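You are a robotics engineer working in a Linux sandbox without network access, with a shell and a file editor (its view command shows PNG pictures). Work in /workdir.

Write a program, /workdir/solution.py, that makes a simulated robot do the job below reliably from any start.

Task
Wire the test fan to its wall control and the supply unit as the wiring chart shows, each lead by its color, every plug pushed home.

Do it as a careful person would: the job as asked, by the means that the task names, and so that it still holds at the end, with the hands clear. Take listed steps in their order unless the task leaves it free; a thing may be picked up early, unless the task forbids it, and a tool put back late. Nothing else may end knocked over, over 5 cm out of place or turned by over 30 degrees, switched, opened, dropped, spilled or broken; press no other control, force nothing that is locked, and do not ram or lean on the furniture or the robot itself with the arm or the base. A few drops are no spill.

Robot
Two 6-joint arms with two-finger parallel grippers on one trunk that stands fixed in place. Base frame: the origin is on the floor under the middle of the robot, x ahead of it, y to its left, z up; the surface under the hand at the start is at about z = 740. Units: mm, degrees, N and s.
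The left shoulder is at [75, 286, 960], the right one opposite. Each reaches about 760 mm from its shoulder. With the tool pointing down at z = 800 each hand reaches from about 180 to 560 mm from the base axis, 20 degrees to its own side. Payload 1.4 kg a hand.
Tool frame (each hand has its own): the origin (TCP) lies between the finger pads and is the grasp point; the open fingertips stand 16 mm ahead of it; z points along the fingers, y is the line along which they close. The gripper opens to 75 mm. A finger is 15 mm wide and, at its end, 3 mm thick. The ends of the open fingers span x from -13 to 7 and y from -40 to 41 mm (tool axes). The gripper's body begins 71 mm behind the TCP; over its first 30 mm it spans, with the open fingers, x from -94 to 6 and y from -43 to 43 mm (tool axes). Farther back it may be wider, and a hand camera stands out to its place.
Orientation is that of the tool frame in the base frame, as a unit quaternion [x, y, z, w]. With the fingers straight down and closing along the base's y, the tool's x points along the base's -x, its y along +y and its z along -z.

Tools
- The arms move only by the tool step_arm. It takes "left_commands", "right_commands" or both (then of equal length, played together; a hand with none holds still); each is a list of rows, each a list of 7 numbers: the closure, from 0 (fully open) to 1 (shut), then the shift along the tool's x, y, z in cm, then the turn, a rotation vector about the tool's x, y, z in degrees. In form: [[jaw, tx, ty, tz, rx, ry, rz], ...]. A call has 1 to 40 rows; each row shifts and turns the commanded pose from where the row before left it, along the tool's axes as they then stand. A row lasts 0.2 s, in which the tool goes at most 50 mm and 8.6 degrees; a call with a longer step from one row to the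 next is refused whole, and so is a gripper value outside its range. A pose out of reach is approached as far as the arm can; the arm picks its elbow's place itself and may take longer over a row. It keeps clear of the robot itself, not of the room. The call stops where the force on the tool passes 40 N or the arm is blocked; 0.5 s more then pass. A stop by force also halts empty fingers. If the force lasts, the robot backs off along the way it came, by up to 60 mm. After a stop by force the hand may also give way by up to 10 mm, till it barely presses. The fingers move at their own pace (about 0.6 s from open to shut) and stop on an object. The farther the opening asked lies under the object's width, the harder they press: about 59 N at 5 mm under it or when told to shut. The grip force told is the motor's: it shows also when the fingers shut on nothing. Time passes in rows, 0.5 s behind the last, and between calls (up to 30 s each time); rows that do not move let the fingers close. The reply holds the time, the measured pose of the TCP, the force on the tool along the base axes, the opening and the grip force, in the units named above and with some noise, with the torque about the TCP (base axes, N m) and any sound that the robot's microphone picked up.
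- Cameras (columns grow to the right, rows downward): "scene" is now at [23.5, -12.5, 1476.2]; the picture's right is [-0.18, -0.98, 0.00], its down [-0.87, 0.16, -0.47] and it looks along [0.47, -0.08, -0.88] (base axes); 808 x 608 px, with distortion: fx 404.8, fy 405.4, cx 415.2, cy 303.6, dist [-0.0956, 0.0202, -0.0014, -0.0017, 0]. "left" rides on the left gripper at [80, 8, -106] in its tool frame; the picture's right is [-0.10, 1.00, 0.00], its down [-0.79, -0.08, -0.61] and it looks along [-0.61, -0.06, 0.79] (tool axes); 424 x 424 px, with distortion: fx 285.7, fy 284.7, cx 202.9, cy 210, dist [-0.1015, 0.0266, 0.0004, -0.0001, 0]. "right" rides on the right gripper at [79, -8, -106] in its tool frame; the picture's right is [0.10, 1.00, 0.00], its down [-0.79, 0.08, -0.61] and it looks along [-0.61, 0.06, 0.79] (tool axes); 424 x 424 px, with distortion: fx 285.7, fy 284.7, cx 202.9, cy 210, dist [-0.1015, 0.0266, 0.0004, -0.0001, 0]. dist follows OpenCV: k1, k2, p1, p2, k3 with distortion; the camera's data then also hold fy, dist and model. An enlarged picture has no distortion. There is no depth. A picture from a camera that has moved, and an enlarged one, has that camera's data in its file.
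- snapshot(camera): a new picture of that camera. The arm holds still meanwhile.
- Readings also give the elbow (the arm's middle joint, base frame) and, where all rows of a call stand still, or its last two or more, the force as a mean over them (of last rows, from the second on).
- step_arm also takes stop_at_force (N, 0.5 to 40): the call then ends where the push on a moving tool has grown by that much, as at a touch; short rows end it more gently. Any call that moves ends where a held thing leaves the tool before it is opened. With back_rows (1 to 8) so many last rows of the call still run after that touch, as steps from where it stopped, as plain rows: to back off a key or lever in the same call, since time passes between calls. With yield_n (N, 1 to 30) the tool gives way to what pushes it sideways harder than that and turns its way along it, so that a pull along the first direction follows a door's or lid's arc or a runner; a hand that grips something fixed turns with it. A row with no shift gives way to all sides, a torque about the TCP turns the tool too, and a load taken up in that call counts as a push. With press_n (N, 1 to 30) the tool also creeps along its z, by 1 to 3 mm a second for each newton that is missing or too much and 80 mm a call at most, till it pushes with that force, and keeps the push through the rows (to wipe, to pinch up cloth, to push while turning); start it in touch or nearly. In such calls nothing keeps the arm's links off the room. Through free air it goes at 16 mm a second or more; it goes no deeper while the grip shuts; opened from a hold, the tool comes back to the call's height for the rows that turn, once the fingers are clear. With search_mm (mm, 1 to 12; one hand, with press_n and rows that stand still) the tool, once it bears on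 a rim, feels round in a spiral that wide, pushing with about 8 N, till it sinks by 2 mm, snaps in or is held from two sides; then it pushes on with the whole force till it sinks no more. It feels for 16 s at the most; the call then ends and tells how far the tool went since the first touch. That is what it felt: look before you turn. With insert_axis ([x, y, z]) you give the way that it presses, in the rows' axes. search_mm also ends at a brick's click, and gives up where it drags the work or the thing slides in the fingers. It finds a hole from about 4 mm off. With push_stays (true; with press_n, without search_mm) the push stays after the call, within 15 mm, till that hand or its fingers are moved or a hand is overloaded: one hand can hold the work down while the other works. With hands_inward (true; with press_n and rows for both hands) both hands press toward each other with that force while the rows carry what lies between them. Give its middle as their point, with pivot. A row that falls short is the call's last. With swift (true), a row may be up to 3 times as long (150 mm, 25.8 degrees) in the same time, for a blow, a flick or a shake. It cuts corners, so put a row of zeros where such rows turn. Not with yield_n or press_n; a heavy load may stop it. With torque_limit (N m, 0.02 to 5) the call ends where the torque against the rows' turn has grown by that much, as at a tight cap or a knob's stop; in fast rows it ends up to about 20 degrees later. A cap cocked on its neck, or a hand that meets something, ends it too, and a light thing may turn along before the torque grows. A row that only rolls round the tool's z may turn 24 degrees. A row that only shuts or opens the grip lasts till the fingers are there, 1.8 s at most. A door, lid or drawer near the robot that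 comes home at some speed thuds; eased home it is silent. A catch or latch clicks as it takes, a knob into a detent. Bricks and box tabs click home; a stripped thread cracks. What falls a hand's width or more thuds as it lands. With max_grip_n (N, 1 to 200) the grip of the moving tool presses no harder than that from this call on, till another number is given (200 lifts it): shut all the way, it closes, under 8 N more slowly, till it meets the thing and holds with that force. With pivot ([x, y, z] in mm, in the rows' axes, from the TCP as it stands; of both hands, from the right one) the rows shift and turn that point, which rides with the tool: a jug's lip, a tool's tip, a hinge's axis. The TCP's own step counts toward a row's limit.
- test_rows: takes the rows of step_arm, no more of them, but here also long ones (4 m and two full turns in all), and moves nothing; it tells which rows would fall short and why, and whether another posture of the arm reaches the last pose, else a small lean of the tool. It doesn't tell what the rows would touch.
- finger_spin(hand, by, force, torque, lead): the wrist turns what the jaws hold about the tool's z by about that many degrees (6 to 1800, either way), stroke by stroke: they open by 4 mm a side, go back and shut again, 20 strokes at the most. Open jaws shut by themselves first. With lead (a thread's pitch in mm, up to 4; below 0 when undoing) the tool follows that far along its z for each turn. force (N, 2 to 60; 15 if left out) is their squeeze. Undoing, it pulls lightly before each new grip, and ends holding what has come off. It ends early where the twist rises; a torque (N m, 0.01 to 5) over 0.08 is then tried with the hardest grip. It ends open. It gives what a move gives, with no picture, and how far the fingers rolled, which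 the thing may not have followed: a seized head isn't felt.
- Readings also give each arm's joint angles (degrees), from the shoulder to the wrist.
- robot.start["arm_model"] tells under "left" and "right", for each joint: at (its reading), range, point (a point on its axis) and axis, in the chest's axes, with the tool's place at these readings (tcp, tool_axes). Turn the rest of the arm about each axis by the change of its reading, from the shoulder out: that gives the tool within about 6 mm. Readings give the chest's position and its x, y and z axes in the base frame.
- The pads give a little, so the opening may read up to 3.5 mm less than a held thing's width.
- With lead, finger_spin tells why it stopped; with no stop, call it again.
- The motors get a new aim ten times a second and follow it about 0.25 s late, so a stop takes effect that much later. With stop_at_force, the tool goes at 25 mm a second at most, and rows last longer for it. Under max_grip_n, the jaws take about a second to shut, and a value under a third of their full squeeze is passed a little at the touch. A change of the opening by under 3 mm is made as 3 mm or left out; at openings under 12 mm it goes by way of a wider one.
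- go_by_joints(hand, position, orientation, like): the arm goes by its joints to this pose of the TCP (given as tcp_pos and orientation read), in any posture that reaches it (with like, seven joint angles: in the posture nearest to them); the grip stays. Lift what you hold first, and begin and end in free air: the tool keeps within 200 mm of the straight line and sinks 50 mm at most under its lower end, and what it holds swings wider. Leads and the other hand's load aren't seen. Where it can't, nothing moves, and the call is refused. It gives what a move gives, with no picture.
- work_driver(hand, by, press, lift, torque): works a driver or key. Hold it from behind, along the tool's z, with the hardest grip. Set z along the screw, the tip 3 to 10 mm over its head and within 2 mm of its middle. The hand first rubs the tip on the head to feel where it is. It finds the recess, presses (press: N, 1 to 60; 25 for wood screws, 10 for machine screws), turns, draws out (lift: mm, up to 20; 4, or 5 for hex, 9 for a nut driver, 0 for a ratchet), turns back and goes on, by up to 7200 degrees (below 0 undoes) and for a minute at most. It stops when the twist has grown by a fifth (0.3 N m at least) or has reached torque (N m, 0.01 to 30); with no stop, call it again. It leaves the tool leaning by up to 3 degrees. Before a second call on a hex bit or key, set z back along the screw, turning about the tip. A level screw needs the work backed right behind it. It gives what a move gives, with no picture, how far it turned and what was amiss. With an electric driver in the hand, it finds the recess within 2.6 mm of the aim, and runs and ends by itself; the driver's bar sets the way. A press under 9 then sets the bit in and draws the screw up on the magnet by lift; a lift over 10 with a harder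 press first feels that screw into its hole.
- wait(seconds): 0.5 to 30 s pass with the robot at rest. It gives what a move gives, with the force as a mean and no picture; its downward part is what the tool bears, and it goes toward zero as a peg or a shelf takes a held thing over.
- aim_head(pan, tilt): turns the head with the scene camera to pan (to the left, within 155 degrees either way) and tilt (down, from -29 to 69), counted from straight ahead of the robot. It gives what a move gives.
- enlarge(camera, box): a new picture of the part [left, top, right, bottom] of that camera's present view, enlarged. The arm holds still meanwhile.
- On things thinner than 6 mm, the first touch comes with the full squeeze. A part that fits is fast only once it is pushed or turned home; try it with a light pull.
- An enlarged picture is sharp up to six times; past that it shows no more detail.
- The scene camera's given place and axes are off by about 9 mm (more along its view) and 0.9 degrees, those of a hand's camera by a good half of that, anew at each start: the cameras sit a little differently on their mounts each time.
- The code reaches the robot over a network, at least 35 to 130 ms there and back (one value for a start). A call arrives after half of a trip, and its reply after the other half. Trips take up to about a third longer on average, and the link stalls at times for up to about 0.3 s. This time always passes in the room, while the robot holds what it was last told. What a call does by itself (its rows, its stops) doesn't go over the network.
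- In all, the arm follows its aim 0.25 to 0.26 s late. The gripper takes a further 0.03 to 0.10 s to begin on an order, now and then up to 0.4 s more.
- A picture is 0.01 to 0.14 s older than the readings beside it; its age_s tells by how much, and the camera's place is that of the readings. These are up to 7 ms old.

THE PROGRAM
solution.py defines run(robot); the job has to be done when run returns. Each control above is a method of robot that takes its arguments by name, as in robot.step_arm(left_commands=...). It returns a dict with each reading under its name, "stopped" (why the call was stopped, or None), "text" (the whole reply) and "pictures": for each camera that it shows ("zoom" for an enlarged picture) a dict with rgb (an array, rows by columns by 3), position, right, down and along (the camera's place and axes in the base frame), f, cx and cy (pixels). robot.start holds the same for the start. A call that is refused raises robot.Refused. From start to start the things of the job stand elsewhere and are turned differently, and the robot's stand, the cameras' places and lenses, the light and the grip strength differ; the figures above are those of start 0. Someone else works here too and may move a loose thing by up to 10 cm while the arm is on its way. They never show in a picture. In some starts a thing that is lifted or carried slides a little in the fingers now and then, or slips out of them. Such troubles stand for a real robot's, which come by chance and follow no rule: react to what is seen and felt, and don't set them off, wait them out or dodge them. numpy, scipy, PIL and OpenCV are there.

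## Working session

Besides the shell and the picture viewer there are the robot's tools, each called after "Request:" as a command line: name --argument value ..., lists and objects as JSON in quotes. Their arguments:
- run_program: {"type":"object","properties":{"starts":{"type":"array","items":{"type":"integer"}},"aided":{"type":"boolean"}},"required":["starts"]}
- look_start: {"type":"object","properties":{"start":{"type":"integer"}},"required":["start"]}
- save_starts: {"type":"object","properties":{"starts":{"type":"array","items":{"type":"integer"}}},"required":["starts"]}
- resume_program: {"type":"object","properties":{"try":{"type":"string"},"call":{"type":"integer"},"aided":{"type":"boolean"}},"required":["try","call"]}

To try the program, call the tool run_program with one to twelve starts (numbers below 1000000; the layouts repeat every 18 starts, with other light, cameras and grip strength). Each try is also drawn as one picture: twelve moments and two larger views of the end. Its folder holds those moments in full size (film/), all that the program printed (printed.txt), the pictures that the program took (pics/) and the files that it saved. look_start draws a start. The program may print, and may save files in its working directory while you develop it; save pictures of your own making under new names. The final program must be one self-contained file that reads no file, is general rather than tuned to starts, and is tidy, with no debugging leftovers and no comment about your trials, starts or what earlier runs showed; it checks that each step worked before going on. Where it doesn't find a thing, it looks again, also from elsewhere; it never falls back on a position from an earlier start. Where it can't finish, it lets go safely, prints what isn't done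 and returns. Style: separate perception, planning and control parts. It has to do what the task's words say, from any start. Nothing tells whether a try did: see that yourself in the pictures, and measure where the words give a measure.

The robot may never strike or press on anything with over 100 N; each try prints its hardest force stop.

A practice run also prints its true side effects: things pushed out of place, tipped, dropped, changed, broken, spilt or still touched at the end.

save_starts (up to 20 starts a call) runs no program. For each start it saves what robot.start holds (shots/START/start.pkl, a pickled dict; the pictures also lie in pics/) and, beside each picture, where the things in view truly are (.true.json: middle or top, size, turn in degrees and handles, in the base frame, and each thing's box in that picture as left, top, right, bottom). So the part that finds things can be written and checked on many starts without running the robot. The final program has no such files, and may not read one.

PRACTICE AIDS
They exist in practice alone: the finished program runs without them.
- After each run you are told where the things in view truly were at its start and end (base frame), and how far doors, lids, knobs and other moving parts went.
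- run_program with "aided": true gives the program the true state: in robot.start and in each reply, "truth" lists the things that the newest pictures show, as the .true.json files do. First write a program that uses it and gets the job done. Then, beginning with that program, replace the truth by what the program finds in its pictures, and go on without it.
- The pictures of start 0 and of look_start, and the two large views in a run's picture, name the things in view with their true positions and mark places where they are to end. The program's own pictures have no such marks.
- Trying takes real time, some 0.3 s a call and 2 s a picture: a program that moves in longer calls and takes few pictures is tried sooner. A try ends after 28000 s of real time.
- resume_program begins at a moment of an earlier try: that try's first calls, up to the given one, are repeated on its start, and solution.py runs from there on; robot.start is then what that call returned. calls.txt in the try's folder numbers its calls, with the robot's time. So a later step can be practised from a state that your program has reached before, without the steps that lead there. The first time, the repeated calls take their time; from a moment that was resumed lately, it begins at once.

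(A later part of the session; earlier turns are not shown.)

```bash
cd /workdir; wc -l src/*; cat src/p6_planner.py
```

```text
    89 src/base.py
    29 src/exp_common.py
   132 src/p1_geometry.py
   198 src/p2_views.py
   321 src/p3_things.py
   166 src/p4_leads.py
   151 src/p5_kinematics.py
   388 src/p6_planner.py
   167 src/p7_control.py
   248 src/p8_skills.py
   200 src/p9_job.py
  2089 total
def hand_outline(opening):
    """Points on the outside of the fingers, the gripper's body, the camera and the wrist, in the heel frame."""
    heights = np.linspace(0, 85, 9)
    reaches, thicknesses = (np.interp(heights, -FINGER_SECTIONS[:, 0], sizes) for sizes in FINGER_SECTIONS.T[1:])
    fingers = [(-share * reach, side * (opening / 2 + thick), -height) for height, reach, thick
               in zip(heights, reaches, thicknesses) for share in (0, 0.5, 1) for side in (1, -1)]
    return np.concatenate([fingers, grid((-100, -50, 0), (-43, 0, 43), (-87, -117)).reshape(-1, 3),
                           box_corners((78, 0, -126), (16, 22, 16)), box_corners((-50, 0, -200), (40, 40, 55))])


class Room:
    """What the hands keep clear of: the units, plugs in their sockets, the chart, the wall and the robot's body."""
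    SPARE_ANGLE = 7.0
    HAND_BALLS = np.array([(72, 0, -128, 40), (-55, 0, -40, 84)])  # centres and radii that the robot keeps off its body

    def __init__(self, filled):
        plugs = [(SOCKETS[socket] - X * 25, (25, BODY_RADIUS, BODY_RADIUS)) for socket in filled]
        self.boxes = np.array([*FIXTURES, CHART_SPACE, WALL_SPACE, *plugs])

    def clearance(self, arm, heels, opening):
        """The room that the hand has to spare at these poses; the farther from the fingertips, the more it needs."""
        outline = hand_outline(opening)
        (x, y, z), gaps = np.moveaxis(np.float32(placed(heels, outline)), -1, 0), np.inf
        for (cx, cy, cz), (hx, hy, hz) in self.boxes:
            gaps = np.minimum(gaps, np.maximum(np.maximum(abs(x - cx) - hx, abs(y - cy) - hy), abs(z - cz) - hz))
        balls = placed(arm.motors_frame @ heels, self.HAND_BALLS[:, :3])
        off_body = length(over(np.abs(balls), ROBOT_BODY)) - self.HAND_BALLS[:, 3]
        return np.minimum((gaps - 2 - 0.05 * length(outline)).min(-1), off_body.min(-1))

    def shortfall(self, arm, heels, opening):
        """How far these poses are from being both in the arm's reach and clear, in degrees and mm; 0 if they are."""
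        heels = np.asarray(heels)
        return over(self.SPARE_ANGLE, arm.kinematics.leeway(arm.joints_for(heels))) + over(-self.clearance(arm, heels, opening))

    def landing_shortfall(self, arm, heels, opening):
        """The shortfall in coming down on these poses, which may turn out to be a little nearer the robot."""
        return self.shortfall(arm, [heels, shift(-X * 8) @ HOVER @ heels], opening).max(0)

    def route(self, arm, start, end, carrying=False):
        """Poses that lead from start to end as freely as may be, and their worst shortfall.

        A carried lead is taken along a straight line, or else close to one.
        """
        routes = []
        for lift in (0, 60):
            first, last = shift(Z * lift) @ start, shift(Z * lift) @ end
            for straight in (carrying, not carrying):
                middle = straight_path(first, last, 20, 6) if straight else arm.joint_path(first, last)
                poses = [first, *middle, end] if lift else middle
                places = np.array(poses)[:, :3, 3]
                detour = np.max(length(places - first[:3, 3]) + length(places - last[:3, 3])) - length((last - first)[:3, 3])
                jumps = np.abs(np.diff(arm.joints_for(np.array([start, *poses])), axis=0)).max()
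                worst = self.shortfall(arm, poses, PLUG_OPENING).max() + over(jumps, 25) + carrying * over(detour, 60 + lift)
                routes.append((poses, worst))
                if worst == 0:
                    return routes[-1]
        return min(routes, key=lambda route: route[1])

    def outlooks(self, arm):
        """Poses from which the arm's camera sees the sockets, spread over its reach; the first sees the most."""
        places = grid([0], np.arange(-10, -461, -25), [SOCKET_HEIGHT]).reshape(-1, 3)
        views = []
        for yaw, wanted_y in ((0, -210), (-25, 0), (25, -470)):
            poses = level_pose(places, np.full(len(places), yaw)) @ shift((-65 - abs(yaw) / 2, 0, 70)) @ PLUG_GRASP
            poses = poses[self.shortfall(arm, poses, FULL_OPENING) == 0]
            views += sorted(poses, key=lambda pose: abs(pose[1, 3] - wanted_y))[:1]
        return views


@dataclass
class PlugIn:
    """Take a lying plug and push it into its socket."""
    hand: str
    colour: str
    plug: np.ndarray
    socket: int
    roll: float

    @property
    def stations(self):
        taken, home = self.plug @ PLUG_GRASP, seat(self.socket, self.roll) @ PLUG_GRASP
        return [(HOVER @ taken, taken), (STAND_OFF @ home, home)]


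@dataclass
class PushHome:
    """Take hold of a plug that stands out of its socket by a gap, and push it home."""
    hand: str
    colour: str
    gap: float
    socket: int
    roll: float

    @property
    def stations(self):
        home = seat(self.socket, self.roll) @ PLUG_GRASP
        return [(STAND_OFF @ home, home)]


@dataclass
class Relay:
    """Take a lead by its cord or a plug and lay that part down elsewhere, to get at its plugs."""
    hand: str
    colour: str
    taken: np.ndarray
    laid: np.ndarray
    opening: float

    @property
    def stations(self):
        return [(HOVER @ pose, pose) for pose in (self.taken, self.laid)]


class History:
    """What has been tried how often, where a lead was missed, and which lead was handled last."""

    def __init__(self):
        self.tried, self.misses, self.latest = Counter(), [], None

    def note(self, action):
        self.latest = action.colour
        if isinstance(action, Relay):
            self.tried.update([action.colour, (Relay, action.colour)])
        else:
            self.tried.update([action.colour, (type(action), action.socket), (action.hand, action.socket, np.sign(action.roll))])


def from_edge(points):
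< truncated lines 201-238 >
...des, axis=-2))))

    def trailing(self, nodes, drag, ways, yaws):
        """How nodes that trail from a hold, with this drag on their plug, lie from it after each way and turn.

        In each small step they slide and bend as little as they can. Places are complex numbers here.
        """
        places, step = np.tile(nodes @ (1, 1j, 0), (len(ways), 1)), (ways @ (1, 1j, 0))[:, None] / self.STEPS
        spin, joints = 1j * np.radians(yaws)[:, None] / self.STEPS, len(nodes) - 1
        drags = np.minimum(arc_lengths(nodes) / self.LIFTED, 1) ** 2
        drags[-2:] *= drag
        for _ in range(self.STEPS):
            swings = 1j * (places[:, :, None] - places[:, None, :-1]) * np.tri(len(nodes), joints, -1)
            weighted = np.swapaxes(swings.conj(), 1, 2) * drags
            bends = np.linalg.solve((weighted @ swings).real + self.STIFFNESS * np.eye(joints),
                                    -(weighted @ (step + spin * places)[..., None]).real)[..., 0]
            links = np.diff(places) * np.exp(1j * np.cumsum(bends, 1))
            places = np.cumsum(np.hstack([places[:, :1], links]), 1) * np.exp(spin)
        return np.stack([places.real, places.imag, 0 * places.real], -1)

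    def dragged(self, link, ways, yaws):
        """The nodes after a link has been moved by each of these ways and turns."""
        nodes = self.nodes - self.middle(link)
        first, last = (self.trailing(part, drag, ways, yaws) for part, drag in zip((nodes[link::-1], nodes[link + 1:]), self.drags))
        return np.hstack([first[:, ::-1], last]) + self.middle(link) + ways[:, None]


def cheapest(options):
    """The actions of (cost, action) pairs, best first."""
    return [action for _, action in sorted(options, key=lambda option: option[0])]


class Planner:
    """Chooses the next action from how the leads lie. Costs are in rough millimetres of trouble."""
    WANTED_PUSH, RELAY_COST = 30.0, 50.0
    TREADING = 16.0  # for each millimetre of crowding at the fingertips: a cord that they tread on may catch on them
    LYING = 13.0  # the height up to which a cord counts as lying on the bench
    LATER = 0.4  # the weight of an end that will be dragged about before its turn comes
    BEND_KEPT = 28.0  # a loose end that is bent by much more springs straight
    DOUBTS = np.array([nudge(np.r_[0, aside, 0, 0, 0, yaw], PLUG_TAIL) for aside, yaw in ((6, 12), (-6, -12))])

    def __init__(self, arms, wiring, leads, gaps, history):
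        self.room, self.arms, self.wiring, self.leads, self.gaps = Room(gaps), arms, wiring, leads, gaps
        self.tried, self.misses, self.latest = history.tried, history.misses, history.latest
        self.best_rolls = {}

    def rolls(self, hand, socket):
        """(cost, roll), best first, for pushing at a socket; rolled, the soft wrist joints share the load."""
        if (hand, socket) not in self.best_rolls:
            arm, options = self.arms[hand], []
            room = Room(set(self.gaps) - {socket})
            for roll in range(-60, 61, 10):
                home = seat(socket, roll) @ PLUG_GRASP
                lead = arm.kinematics.lead(arm.reading_for(home), arm.base[0, :3], inverse(PLUG_GRASP)[:3, 3])
                push = min(self.WANTED_PUSH, Kinematics.GREATEST_LEAD / np.abs(lead).max())
                poses = np.array([shift(-X * 9) @ home, shift((-33, 0, 5)) @ home, STAND_OFF @ home])
                leeway = arm.kinematics.leeway(np.array([*arm.joints_for(poses), arm.joints_for(home) + push * lead])).min()
                if leeway > Room.SPARE_ANGLE and room.clearance(arm, poses, RELEASE_OPENING).min() > 0:
                    cost = (3 + 6 * self.tried[PushHome, socket]) * (self.WANTED_PUSH - push) + abs(roll) / 6 + over(20, leeway) / 2
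                    hiding = over(roll * {0: 1, len(SOCKETS) - 1: -1}.get(socket, 0), 20)  # a finger covers the other rings
                    options.append((cost + hiding ** 2 / 8 + 15 * self.tried[hand, socket, np.sign(roll)], roll))
            self.best_rolls[hand, socket] = sorted(options)
        return self.best_rolls[hand, socket]

    def crowding(self, colour, poses, xs, width):
        """How closely other leads lie to spots along these level poses, spread over a width."""
        others = [lead.marks[lead.marks[:, 2] < self.LYING] * (1, 1, 0) for lead in self.leads if lead.colour != colour]
        spots = placed(poses, grid(xs, np.unique(np.linspace(-width / 2, width / 2, 5)), [0]).reshape(-1, 3)) * (1, 1, 0)
        return over(9, cKDTree(np.concatenate(others + [[Z * 1e3]])).query(spots)[0].min(-1))

    def fouling(self, colour, heels, opening, sight_slope=0.0):
        """How much the arching cords of other leads are in the way of the fingers, or of the sight behind them."""
        arches = [lead.cord[lead.cord[:, 2] > self.LYING][::3] for lead in self.leads if lead.colour != colour]
        x, y, z = np.moveaxis((np.concatenate(arches + [[-Z * 1e3]]) - heels[..., None, :3, 3]) @ heels[..., :3, :3], -1, 0)
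        reach, thickness = (np.interp(-z, -FINGER_SECTIONS[:, 0], sizes) for sizes in FINGER_SECTIONS.T[1:])
        gaps = np.maximum(np.maximum(x + sight_slope * z, -reach - x), np.maximum(z, abs(y) - opening / 2 - thickness))
        return 7 * np.minimum(over(11, gaps.min(-1)), 16)

    def plug_crowding(self, colour, plugs):
        return (self.TREADING * self.crowding(colour, plugs, (-23, -19), PLUG_OPENING + 3)
                + 2.5 * self.crowding(colour, plugs, (-35, -28, -14, -7, 0, 7), 0)
                + self.fouling(colour, plugs @ PLUG_GRASP, PLUG_OPENING, 0.55))

    def taking_shortfall(self, hand, plugs):
        heels = plugs @ PLUG_GRASP
        return (self.room.landing_shortfall(self.arms[hand], heels, PLUG_OPENING)
                + over(BENCH_FRONT + 10, heels[..., 0, 3]) + over(heels[..., 1, 3], BENCH_LEFT - 25))

    def pairings(self, lead, chain):
        """(cost, {end: socket}) of the ways to give a lead's loose ends their sockets; crossing it over costs."""
        free = [socket for socket, colour in enumerate(self.wiring) if colour == lead.colour and socket not in self.gaps]
        ends = sorted(lead.loose, key=lambda end: -chain.nodes[-end, 1])
        crossing = length(SOCKETS[free[0]] - SOCKETS[free[-1]]) ** 2 / 400
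        return [(0, dict(zip(ends, free))), (crossing, dict(zip(ends, free[::-1])))][:len(free)]

    def awkwardness(self, lead, nodes, end, socket):
        """The cost of bringing an end into a socket, were the lead to lie about in each of these ways."""
        plugs = Chain.plug(nodes, end)[:, None] @ self.DOUBTS
        costs = []
        for hand in self.arms:
            shortfall = self.taking_shortfall(hand, plugs)
            costs.append((60 * (shortfall > 0) + 2 * shortfall).mean(1) + (self.rolls(hand, socket) + [(1e3,)])[0][0])
        bend = np.abs(Chain.bends(nodes[:, -6:] if end else nodes[:, :6]).sum(1))
        return np.min(costs, 0) + self.plug_crowding(lead.colour, plugs).mean(1) + 4 * over(bend, self.BEND_KEPT)

    def plug_ins(self, lead, chain):
        """(cost, action) for each way to plug in an end of this lead as it lies, and so to drag the other."""
        for crossing, pairs in self.pairings(lead, chain):
            for end, socket in pairs.items():
                plug, link = lead.plugs[end], end * (len(chain.nodes) - 2)
                if plug is None:
                    continue
                way = (SOCKETS[socket] + PLUG_TAIL / 2 - chain.middle(link)) * (1, 1, 0)
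                nodes = chain.dragged(link, way[None], -heading(plug[None, :3, 0]))
                cost = crossing + self.plug_crowding(lead.colour, plug) + length(way) / 40 + 30 * self.tried[PlugIn, socket]
                if len(pairs) == 2:
                    cost += 2 * chain.left_hanging(link, way)
                    cost += self.LATER * self.awkwardness(lead, nodes, 1 - end, pairs[1 - end])[0] + self.mess(lead, nodes)[0]
                for hand, arm in self.arms.items():
                    if self.taking_shortfall(hand, plug) == 0:
                        strain = over(20, arm.kinematics.leeway(arm.joints_for(plug @ PLUG_GRASP)))
                        yield from ((cost + strain + more, PlugIn(hand, lead.colour, plug, socket, roll))
                                    for more, roll in self.rolls(hand, socket))

    def holds(self, lead, chain):
        """(cost, link, hand, heel, opening) of the best hold of each hand on each link that shows."""
        links, seen = np.diff(chain.nodes, axis=0), cKDTree(lead.cord * (1, 1, 0))
        for link, way in enumerate(links):
            away = {0: link, 1: len(links) - 1 - link}
            end = min(lead.loose, key=away.get)
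            distance, nearest = seen.query(chain.nodes[link] + way / 2)
            if away[end] == 0 and lead.plugs[end] is not None:
                spot, radius, opening, rolls = body_middle(lead.plugs[end]), BODY_RADIUS, PLUG_OPENING, range(-24, 25, 8)
            elif distance < CORD_STEP and lead.cord[nearest, 2] < 1.5 * self.LYING:
                spot, radius, opening, rolls = lead.cord[nearest], CORD_RADIUS, CORD_OPENING, range(-12, 13, 6)
            else:
                continue
            frame = level_pose((*spot[:2], radius), heading(way))
            leans = list(product((0, 180), (0, 15, 30), rolls))
            heels = np.array([frame @ turn(Z * flip) @ shift(-X * 5) @ grasp(radius, opening, tilt, roll)
                              for flip, tilt, roll in leans])
            cost = self.TREADING * self.crowding(lead.colour, frame, (-6, 0, 6), opening + 3) + 2 * away[end] + 5 * (away[end] > 0)
            cost += self.fouling(lead.colour, heels, opening) + 100 * over(BENCH_FRONT + 18, spot[0])
            cost += sum(30 for place in self.misses if length(place - spot) < 30)
            for hand, arm in self.arms.items():
                shortfalls = self.room.landing_shortfall(arm, heels, opening)
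                costs = cost + 1e3 * (shortfalls > 0) + [(tilt + 2 * abs(roll)) / (2 + radius) for _, tilt, roll in leans]
                costs += over(35, arm.kinematics.leeway(arm.joints_for(heels))) / 3
                if costs.min() < 1e3:
                    yield costs.min(), link, hand, heels[costs.argmin()], opening

    def mess(self, lead, nodes):
        """The cost of a lead's loose plugs lying near an edge or the units, and of its cord lying over other plugs."""
        x, y, _ = np.moveaxis(nodes[:, [node for end in lead.loose for node in ((0, 1, 3), (-1, -2, -4))[end]]], -1, 0)
        cost = 2 * (over(BENCH_FRONT + 25, x) + over(y, BENCH_LEFT - 20) + over(BENCH_RIGHT + 50, y) + over(x, -10) / 2).max(1)
        for plug in (plug for other in self.leads if other is not lead for plug in other.plugs if plug is not None):
            cost += over(22, length(nodes - body_middle(plug)).min(1))
        return cost

    def relays(self, lead, chain):
        """(cost, action) for the best ways to lay a lead so that a plug of it is easier to take."""
        moves = grid(np.arange(-125, 126, 25), np.arange(-160, 161, 40), [0], np.arange(-125, 126, 25)).reshape(-1, 4)
        holds = sorted(self.holds(lead, chain), key=lambda hold: hold[0])
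        halves = [[hold for hold in holds if (2 * hold[1] < len(chain.nodes) - 1) == half][:4] for half in (True, False)]
        for cost, link, hand, heel, opening in halves[0] + halves[1]:
            pivot = chain.middle(link)
            laid = level_pose(pivot + moves[:, :3], moves[:, 3]) @ shift(-pivot) @ heel
            usable = (laid[:, 0, 3] > BENCH_FRONT + 25) & (length(moves) > 45)
            if lead.sockets[0] is not None:
                tether = CORD_LENGTHS[lead.colour] - arc_lengths(chain.nodes[link:-1])[-1] - 45
                usable &= length(laid[:, :3, 3] - chain.nodes[1]) < max(tether, length(pivot - chain.nodes[1]))
            usable[usable] = self.room.landing_shortfall(self.arms[hand], laid[usable], opening + 10) == 0
            if usable.any():
                ways, yaws = moves[usable, :3], moves[usable, 3]
                nodes, afters = chain.dragged(link, ways, yaws), []
                for crossing, pairs in self.pairings(lead, chain):
                    ends = [self.awkwardness(lead, nodes, end, socket) for end, socket in pairs.items()]
                    afters.append(crossing + self.LATER * np.sum(ends, 0) + (1 - self.LATER) * np.min(ends, 0))
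                costs = cost + np.min(afters, 0) + self.mess(lead, nodes) + length(ways) / 12
                costs += length(Chain.bends(nodes) - Chain.bends(chain.nodes)) / 2 + 2 * chain.left_hanging(link, ways)
                yield from ((costs[k], Relay(hand, lead.colour, heel, laid[usable][k], opening)) for k in np.argsort(costs)[:2])

    def turn_for(self, lead):
        """When a lead's turn comes.

        One that hangs off the bench is early, but after any that it could tip off. Next is the one handled last,
        which lies on top. The short leads go in before the long ones, whose cords would lie across their plugs.
        A lead that has given trouble waits for a while.
        """
        chain = Chain(lead)
        brinks = np.concatenate([other.nodes[other.overhanging] for other in map(Chain, self.leads)])
        at_risk = len(lead.loose) == 2 and np.any(length(brinks[:, None] - chain.nodes[[0, -1]]) < 115)
        if from_edge(chain.nodes[[0, -1]]).min() < 10:
            rank = -1
        else:
            rank = -2 if at_risk else -0.5 if lead.colour == self.latest else COLOURS.index(lead.colour)
        return rank + over(self.tried[lead.colour], 5)

    def actions(self):
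        """All sensible actions, best first."""
        for socket, gap in self.gaps.items():
            if gap and self.tried[PushHome, socket] < 5:
                yield from cheapest((cost, PushHome(hand, self.wiring[socket], gap, socket, roll))
                                    for hand in self.arms for cost, roll in self.rolls(hand, socket))
        for lead in sorted((lead for lead in self.leads if lead.loose), key=self.turn_for):
            chain, detour = Chain(lead), self.RELAY_COST + 10 * self.tried[Relay, lead.colour]
            plug_ins = list(self.plug_ins(lead, chain))
            yield from cheapest(option for option in plug_ins if option[0] <= detour)
            yield from cheapest([option for option in plug_ins if option[0] > detour]
                                + [(cost + detour, relay) for cost, relay in self.relays(lead, chain)])

    def whole_route(self, action):
        """The hand's poses all through an action, from where it is parked; None if there is no clear way."""
        arm = self.arms[action.hand]
        poses = [arm.pose_at(PARKED)]
        for number, (above, there) in enumerate(action.stations):
            way, worst = self.room.route(arm, poses[-1], above, carrying=number > 0)
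            if worst > 3:
                return None
            poses += [*way, there, above]
        return poses
```

```bash
cd /workdir && cat src/p8_skills.py src/p9_job.py
```

```text
PLUG_WIDTHS, THINNEST_HOLD = (8.5, 12.3), 0.4  # what the gripper reads on a plug alone, and at least on a cord
SEEN_WELL, SEEN_ROUGHLY = (0.4, 0.1, 0.1, 0.3, 0.3, 0.3), (0.5, 0.5, 0.5, 0.3, 1.0, 0.3)
AT_PLUG, AT_CORD = (4, 4, 1, 1e3, 1e3, 1e3), (12, 12, 1.5, 1e3, 1e3, 1e3)
STRADDLED, GRIPPED = (10, 3.5, 2.5, 5, 2.5), (8, 0.5, 2.5, 6, 1.5)  # how far a plug may be off its place in the hand


def take_bearings(arm, plugs, reach):
    """Learn from the sockets in view, beside these plugs, where the hand truly is; tells whether they showed."""
    view, free = arm.look()
    correction = find_sockets(view, free * view.beside(map(plug_solid, plugs)), reach)
    if correction is not None:
        arm.calibration.learn(arm.reading, correction @ arm.pose, SEEN_ROUGHLY)
    return correction is not None


def touch_down(arm, height):
    """Lower the hand from about this height over the bench till its fingertips rest on it."""
    arm.move_by(-Z * (height + arm.lag[2] + 3))
    for _ in range(9):
        before = arm.pose[2, 3]
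        arm.move_by(-Z * 2.5)
        if arm.lag[2] < -6 and before - arm.pose[2, 3] < 1.0:
            return
    raise Trouble("the fingertips don't meet the bench")


def learn_place(arm, heel, spread):
    """Take in that the hand has got to the place of this planned pose, unless the lead has been moved since."""
    if length((arm.pose - heel)[:3, 3] * (1, 1, 2)) < 16:
        arm.calibration.learn(arm.reading, pose_of(heel[:3, 3], arm.pose[:3, :3]), spread)


def look_in_hand(arm):
    """A close view, in the heel frame, of what is between the fingers, and its mask of them."""
    view, _ = arm.look(box_corners(body_middle(arm.pose @ inverse(PLUG_GRASP)), (24, 15, 15)))
    view.pose = arm.mount
    return view, beside_fingers(view, np.eye(4), arm.opening, 0.2)


def plug_in_hand(looks, spread):
    plug = fit_plug_in_hand(looks, inverse(PLUG_GRASP), spread)
    if plug is None:
        raise Trouble("no plug shows between the fingers")
    return plug


def off_grasp(plug):
    """How far a plug in the heel frame lies ahead of, left of and above its place in the grasp."""
    return moved(PLUG_GRASP @ plug, PLUG_PIVOT) - PLUG_PIVOT


def take_plug(arm, colour, mapped):
    """From over a lying plug, take it in the grasp for plugging in.

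    The hand's camera looks along the plug, so in that direction the map counts unless it is far off.
    """
    plug = mapped
    for height, reach, swing, far_off in ((55, 34, 24, 13), (24, 16, 8, 25)):
        arm.move(shift(Z * height) @ plug @ PLUG_GRASP, speed=20)
        seen = sight_plug(*arm.look(box_corners(body_middle(plug), (reach + 25, reach + 25, 15))), colour, plug, reach, swing)
        if seen is not None:
            along = (plug - seen)[:3, 3] @ seen[:3, 0]
            plug = seen @ shift(X * along * (abs(along) < far_off))
        elif plug is mapped:
            raise Trouble(f"the {colour} plug isn't where it was seen")
    goal = plug @ PLUG_GRASP
    for tolerance in (2.5, 3.0, 4.0, 5.0):
        arm.settle(shift(Z * 7) @ goal, 1.5)
        touch_down(arm, 7)
        ahead, left, above = off_grasp(plug_in_hand([look_in_hand(arm)], STRADDLED))
        if abs(ahead) < tolerance and above > -2.8:
            break
        goal = pose_of(arm.pose[:3, 3] + plug[:3, :3] @ (0.8 * ahead, left, min(above, 0)), goal[:3, :3])
        arm.move_by(Z * 14, speed=7)
        if above < -2.8:  # a fingertip stands on a cord
            arm.set_opening(RELEASE_OPENING)
    else:
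        raise Trouble(f"the fingers don't get down beside the {colour} plug")
    arm.open_to(0)
    if not PLUG_WIDTHS[0] < arm.opening < PLUG_WIDTHS[1]:
        raise Trouble(f"the fingers didn't close on the {colour} plug alone")
    learn_place(arm, mapped @ PLUG_GRASP, AT_PLUG)


def take_lead(arm, colour, heel, leads):
    """From over a lead, take it as planned; gives the shift between the plan and what the hand found."""
    found = np.eye(4)
    for height, reach, needed in ((55, 30, True), (18, 10, False)):
        arm.move(shift(Z * height) @ found @ heel, speed=20)
        view, free = arm.look(box_corners((found @ heel)[:3, 3], (2 * reach + 20, 2 * reach + 20, 10)))
        view.pose = inverse(found) @ view.pose
        way = sight_leads(view, free, leads, colour, heel[:3, 3], reach)
        if way is not None:
            found = found @ shift(way)
        elif needed:
            raise Trouble(f"the {colour} lead isn't where it was seen")
    arm.settle(shift(Z * 12) @ found @ heel, 1.5)
    touch_down(arm, 7)
    arm.open_to(0)
    if arm.opening < THINNEST_HOLD:
        raise Trouble(f"the fingers missed the {colour} lead")
    learn_place(arm, heel, AT_CORD)
    return shift((arm.pose - heel)[:3, 3])


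def lay_down(arm, room, heel):
    """Carry what the hand holds to this pose on the bench, but don't press on cords that may lie there."""
    arm.travel(room, HOVER @ heel, carrying=True)
    arm.move(shift(Z * 14) @ heel, speed=14)
    arm.settle(shift(Z * 5) @ heel, 2.0)


class Insertion:
    """Putting the plug in an arm's hand into a socket, watched by that hand's camera.

    Places, ways and forces are given in the frame of the plug's seat.
    """
    AIMS = ((0, 0), (0, 2.2), (0, -2.2), (2.2, 0), (-2.2, 0), (0, 4), (0, -4))
    FEELING_FORCE, FIRM, SURELY_IN = 4.5, 22.0, 6.0
    PUSHES = (9, 12, 15, 18, 20, 22, 24, 26, 28, 30, 32, 32, 32, 32)

    def __init__(self, arm, socket, roll, other_plugs):
        self.arm, self.socket, self.seat, self.other_plugs = arm, socket, seat(socket, roll), other_plugs
        self.plug, self.snaps = inverse(PLUG_GRASP), arm.link.snaps

    @property
    def snapped(self):
        return self.arm.link.snaps > self.snaps

    def on_axis(self, x):
        """Where a point of the plug's axis is."""
        return moved(inverse(self.seat) @ self.arm.pose @ self.plug, X * x)

    @property
    def tip(self):
        return self.on_axis(PIN_LENGTH)

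    @property
    def sight(self):
        """The way from the camera to the pin's tip, for a millimetre into the socket."""
        way = moved(inverse(self.plug), self.arm.mount[:3, 3]) - X * PIN_LENGTH
        return way / way[0]

    @property
    def spot(self):
        """The place on the unit's face that the pin's tip covers in the camera's view."""
        return self.tip - self.sight * self.tip[0]

    def pose_with_tip(self, tip):
        return self.seat @ shift(tip - X * PIN_LENGTH) @ inverse(self.plug)

    def push(self, tip, force):
        self.arm.push(self.pose_with_tip(tip), self.seat[:3, :3] @ force, moved(self.plug, X * PIN_LENGTH))

    def watch(self):
        """Correct the hand's pose by the rings around the socket."""
        arm, sockets = self.arm, sockets_around(self.socket)
        if arm.opening < PLUG_WIDTHS[0]:
            raise Trouble("the plug slipped out of the fingers")
        view, free = arm.look(np.concatenate([box_corners(centre, (1, 15, 15)) for centre in SOCKETS[sockets]]))
        free *= view.beside(map(plug_solid, [arm.pose @ self.plug, *self.other_plugs]))
        correction = track_sockets(view, free, sockets)
        if correction is not None:
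            arm.calibration.learn(arm.reading, correction @ arm.pose, SEEN_WELL, lasting=False)

    def line_up(self):
        """Bring the plug before the socket. Two looks against different backgrounds tell how it sits in the hand."""
        looks = [look_in_hand(self.arm)]
        self.plug = plug_in_hand(looks, GRIPPED)
        self.arm.move(self.pose_with_tip(-19 * self.sight), self.pose_with_tip(-14 * self.sight), speed=8)
        self.plug = plug_in_hand([*looks, look_in_hand(self.arm)], GRIPPED)

    def take_hold(self, gap):
        """Grip the plug that stands out of the socket by this gap."""
        plug = self.seat @ shift(-X * gap)
        self.arm.settle(plug @ PLUG_GRASP @ OFF_PLUG, 1.5)
        take_bearings(self.arm, [plug, *self.other_plugs], 8)
        self.arm.settle(plug @ PLUG_GRASP, 1.0)
        self.arm.open_to(0)
        self.watch()
        self.plug = inverse(self.arm.pose) @ plug

    def approach(self):
        """Bring the pin to the socket along the camera's line of sight, where its distance doesn't matter."""
        depths = [-np.inf] * 2
        for _ in range(24):
            self.watch()
            depths.append(self.tip[0])
            if self.tip[0] > 14 or (self.tip[0] > -8 and self.arm.lag[0] > 5 and depths[-1] - depths[-3] < 1.5):
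                self.plug = self.plug @ shift(self.sight * (np.clip(self.tip[0], -1, 4.5) - self.tip[0]))
                return
            advance = 3.5 if self.tip[0] < -8 else 2.2 if length(self.spot) < 1.5 else 0.7
            self.arm.move_by(self.seat[:3, :3] @ (advance * self.sight - 0.7 * self.spot))
        raise Trouble("the pin doesn't reach the socket")

    def feel_for_hole(self):
        """Steer the pin over the ring under a light push, till it sinks or is held from the sides."""
        touched, aims, sideways = self.tip[0], [np.r_[0, aim] for aim in self.AIMS], 0.6
        for _ in range(24):
            before, way = self.spot, aims[0] - self.spot
            if self.tip[0] > 3 and length(way) < 2:
                return
            self.push(self.tip + way, X * self.FEELING_FORCE + sideways * unit(way))
            self.watch()
            if self.tip[0] > min(self.SURELY_IN, touched + 4.5) or sideways > 3.5:
                return
            if (aims[0] - self.spot) @ unit(way) < 0.5:
                aims, sideways = aims[1:], max(0.6, sideways - 0.6)
            elif (self.spot - before) @ unit(way) < 0.5:
                sideways += 0.6
            if not aims:
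                break
        raise Trouble("the pin doesn't find the hole")

    def press_home(self):
        """Push harder and harder, steering the plug's rear into line, till it snaps in; then seat it firmly."""
        steering = np.zeros(3)
        for force in self.PUSHES:
            self.push(X * (self.tip[0] + 4), X * force + steering)
            if self.snapped:
                if force < self.FIRM:
                    self.push(X * (self.tip[0] + 4), X * min(force + 5, self.FIRM) + steering)
                return
            self.watch()
            if force >= self.FIRM and self.tip[0] > PIN_LENGTH - 0.3:
                return
            if force >= 15 and self.tip[0] < 4.5 + over(length(self.tip[1:]), 2):
                raise Trouble("the pin isn't in the hole")
            astray = self.on_axis(PLUG_GRASP[0, 3]) * (0, 1, 1)
            steering = np.clip(steering - 0.6 * over(length(astray), 0.7) * unit(astray), -5, 5)
        raise Trouble("the plug doesn't snap in")

    def attempt(self, *steps):
        """Go through these steps and ease off; tells whether the socket now holds the plug against a light pull."""
        with reported(f"At socket {self.socket + 1}"):
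            for step in steps:
                step()
        self.arm.ease_off()
        if self.snapped:
            return True
        self.watch()
        depth = self.tip[0]
        if not self.SURELY_IN + 2 < depth < PIN_LENGTH + 3:
            self.arm.move_by(-X * 20)
            self.arm.ease_off()
        return self.tip[0] > depth - 8


# ======================================================================================
# Job
# ======================================================================================

class Job:
    """Looks at the bench, does the best next action, and so on till every plug is home."""
    MOST_ACTIONS = 60
    HEAD_AIMS = ((0, 55), (-45, 55), (45, 55), (0, 35))
    SEEN_HOME, SEEN_OUT = 0.0, 3.0  # gaps up to which a plug looks home, without and with a snap heard

    def __init__(self, robot):
        self.link = Link(robot)
        self.arms = {hand: Arm(self.link, hand) for hand in HANDS}
        self.scene, self.leads, self.gaps, self.snapped = None, [], {}, set()
        self.oriented, self.history = set(), History()

    @property
    def room(self):
        return Room(self.gaps)

    @property
    def undone(self):
        return [socket for socket in range(len(SOCKETS)) if self.gaps.get(socket) != 0]

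    def plugs_beside(self, socket=None):
        return [shift(SOCKETS[other] - X * gap) for other, gap in self.gaps.items() if other != socket]

    def close_up(self, centre, half):
        return View(self.link.picture("scene", self.scene.box_around(box_corners(centre, half))), self.scene.pose)

    def find_bench(self, first_aim=None):
        """Place the scene camera in the bench frame; gives the base's pose there."""
        for aim in (first_aim, *self.HEAD_AIMS):
            if aim:
                self.link.call("aim_head", pan=aim[0], tilt=aim[1])
            self.scene = View(self.link.picture("scene"))
            for guess in guess_benches(self.scene):
                self.scene.pose = inverse(guess) @ self.scene.given_pose
                correction = confirm_bench(self.close_up(SOCKETS.mean(0), (30, 300, 60)))
                if correction is not None:
                    self.scene.pose = correction @ self.scene.pose
                    bench = guess @ inverse(correction)
                    return inverse(level_pose((*bench[:2, 3], BENCH_TOP), heading(bench[:3, 0])))
        raise Trouble("the units with their sockets don't show anywhere")

    def check_sockets(self):
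        """See which sockets hold a plug, and by what gap each plug stands out.

        A plug that wasn't heard to snap in counts as home only once it has had a second push.
        """
        self.gaps = {}
        for sockets in UNIT_SOCKETS:
            view = self.close_up(SOCKETS[sockets].mean(0) - X * 20, (40, 100, 10))
            for socket in sockets:
                gap = socket_gap(view, socket)
                if gap is not None:
                    pushed = self.history.tried[PushHome, socket]
                    home = gap <= self.SEEN_OUT if socket in self.snapped else gap <= self.SEEN_HOME and pushed
                    self.gaps[socket] = 0 if home else max(gap, 0.5)
        self.snapped -= set(self.undone)

    def survey(self):
        """See, with both arms parked, how the plugs sit and the leads lie."""
        self.check_sockets()
        view = top_view([self.close_up((-100, y, 0), (200, 175, 1)) for y in (70, -250, -570)])
        hands = [moved(arm.pose, hand_outline(FULL_OPENING)) for arm in self.arms.values()]
        body = moved(self.scene.pose @ inverse(self.scene.given_pose), box_corners(Z * ROBOT_BODY[2], (*ROBOT_BODY[:2] + 18, 1)))
        self.leads = find_leads(view, view.beside([body, *hands]), {socket: WIRING[socket] for socket in self.gaps})

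    def next_action(self):
        """The best action whose whole route the robot holds to be in reach; None if there is none."""
        calibrations = {hand: arm.calibration for hand, arm in self.arms.items() if hand in self.oriented}
        planner = Planner(calibrations, WIRING, self.leads, self.gaps, self.history)
        for action in planner.actions():
            route = planner.whole_route(action)
            if route is not None and self.arms[action.hand].reaches(route):
                return action
        return None

    def orient(self, arm):
        """Let an arm learn from several views of the sockets how its readings are off."""
        arm.set_opening(FULL_OPENING)
        for pose in self.room.outlooks(arm.calibration):
            if arm.reaches(self.room.route(arm.calibration, arm.pose, pose)[0]):
                arm.travel(self.room, pose)
                if not arm.mount_known:
                    arm.measure_mount(View(self.link.picture(arm.hand)))
                if take_bearings(arm, self.plugs_beside(), 19 if arm.hand in self.oriented else 35):
                    self.oriented.add(arm.hand)

    def relay(self, arm, action):
        arm.set_opening(action.opening)
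        arm.travel(self.room, HOVER @ action.taken)
        try:
            found = take_lead(arm, action.colour, action.taken, self.leads)
            arm.move(shift(Z * 35) @ arm.pose, speed=12)
            lay_down(arm, self.room, found @ action.laid)
        except Trouble:
            self.history.misses.append(action.taken[:3, 3])
            raise
        finally:
            arm.open_to(action.opening)
        for socket, colour in enumerate(WIRING):
            self.history.tried[PlugIn, socket] *= colour != action.colour

    def plug_in(self, arm, action):
        (above, _), (before, _) = action.stations
        others = self.plugs_beside(action.socket)
        arm.set_opening(PLUG_OPENING)
        arm.travel(self.room, above)
        take_plug(arm, action.colour, action.plug)
        arm.move(HOVER @ arm.pose, speed=14)
        insertion = Insertion(arm, action.socket, action.roll, others)
        for _ in range(3):
            arm.travel(self.room, before, carrying=True)
            take_bearings(arm, [*others, arm.pose @ inverse(PLUG_GRASP)], 16)
            insertion.line_up()
            if insertion.attempt(insertion.approach, insertion.feel_for_hole, insertion.press_home):
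                return self.leave_plug(arm, action, insertion)
        raise Trouble(f"the {action.colour} plug doesn't go into its socket")

    def push_home(self, arm, action):
        (before, _), = action.stations
        arm.set_opening(RELEASE_OPENING)
        arm.travel(self.room, before)
        take_bearings(arm, self.plugs_beside(), 16)
        insertion = Insertion(arm, action.socket, action.roll, self.plugs_beside(action.socket))
        try:
            insertion.take_hold(action.gap)
            insertion.attempt(insertion.press_home)
        finally:
            self.leave_plug(arm, action, insertion)

    def leave_plug(self, arm, action, insertion):
        if insertion.snapped:
            self.snapped.add(action.socket)
        arm.open_to(RELEASE_OPENING)
        arm.move(arm.pose @ OFF_PLUG, speed=7)

    def withdraw(self, arm):
        """Lay down what the hand still holds, and park the arm."""
        if arm.closure == 1:
            with reported("While laying a plug down"):
                if arm.opening > THINNEST_HOLD and arm.pose[2, 3] > 20:
                    arm.move(shift((-25, 0, 15)) @ arm.pose, speed=10)
                    spot = np.clip(arm.pose[:3, 3], (BENCH_FRONT + 100, -550, BODY_RADIUS), (-90, 100, BODY_RADIUS))
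                    lay_down(arm, self.room, level_pose(spot, heading(arm.pose[:3, 2])) @ PLUG_GRASP)
        for _ in range(3):
            with reported("While lifting the hand"):
                if arm.opening < CORD_OPENING - 2:
                    arm.open_to(RELEASE_OPENING)
                x, _, z = arm.pose[:3, 3]
                if z < (150 if x > -60 else 45):
                    arm.move((STAND_OFF if x > -60 and z > 20 else HOVER) @ arm.pose, speed=15)
            with reported("While parking"):
                return arm.park(self.room)
        raise Trouble(f"the {arm.hand} arm can't be drawn back")

    def do(self, action):
        arm = self.arms[action.hand]
        self.history.note(action)
        try:
            with reported(f"With the {action.colour} lead"):
                {PlugIn: self.plug_in, PushHome: self.push_home, Relay: self.relay}[type(action)](arm, action)
        finally:
            self.withdraw(arm)

    def work(self):
        for arm in reversed(self.arms.values()):
            arm.move(*arm.calibration.joint_path(arm.pose, arm.calibration.pose_at(PARKED)))
        base = self.find_bench()
        for arm in self.arms.values():
            arm.calibration.base = base
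            with reported("While taking bearings"):
                self.orient(arm)
            self.withdraw(arm)
        pan = self.link.reading["head pan, tilt"][0]
        other_aims = [(pan - 25, 55), (pan + 25, 55), (pan, 68)]
        self.survey()
        for _ in range(self.MOST_ACTIONS):
            if not self.undone:
                return
            action = self.next_action()
            if action is not None:
                self.do(action)
            elif other_aims:
                self.find_bench(other_aims.pop())
            else:
                raise Trouble("no way shows to get at the remaining plugs")
            self.survey()


def run(robot):
    job = Job(robot)
    with reported("Giving up"):
        job.work()
    for socket in job.undone:
        print(f"Not done: no {WIRING[socket]} plug is home in socket {socket + 1} from the left.")
    if not job.undone:
        print("All ten plugs are home.")
```

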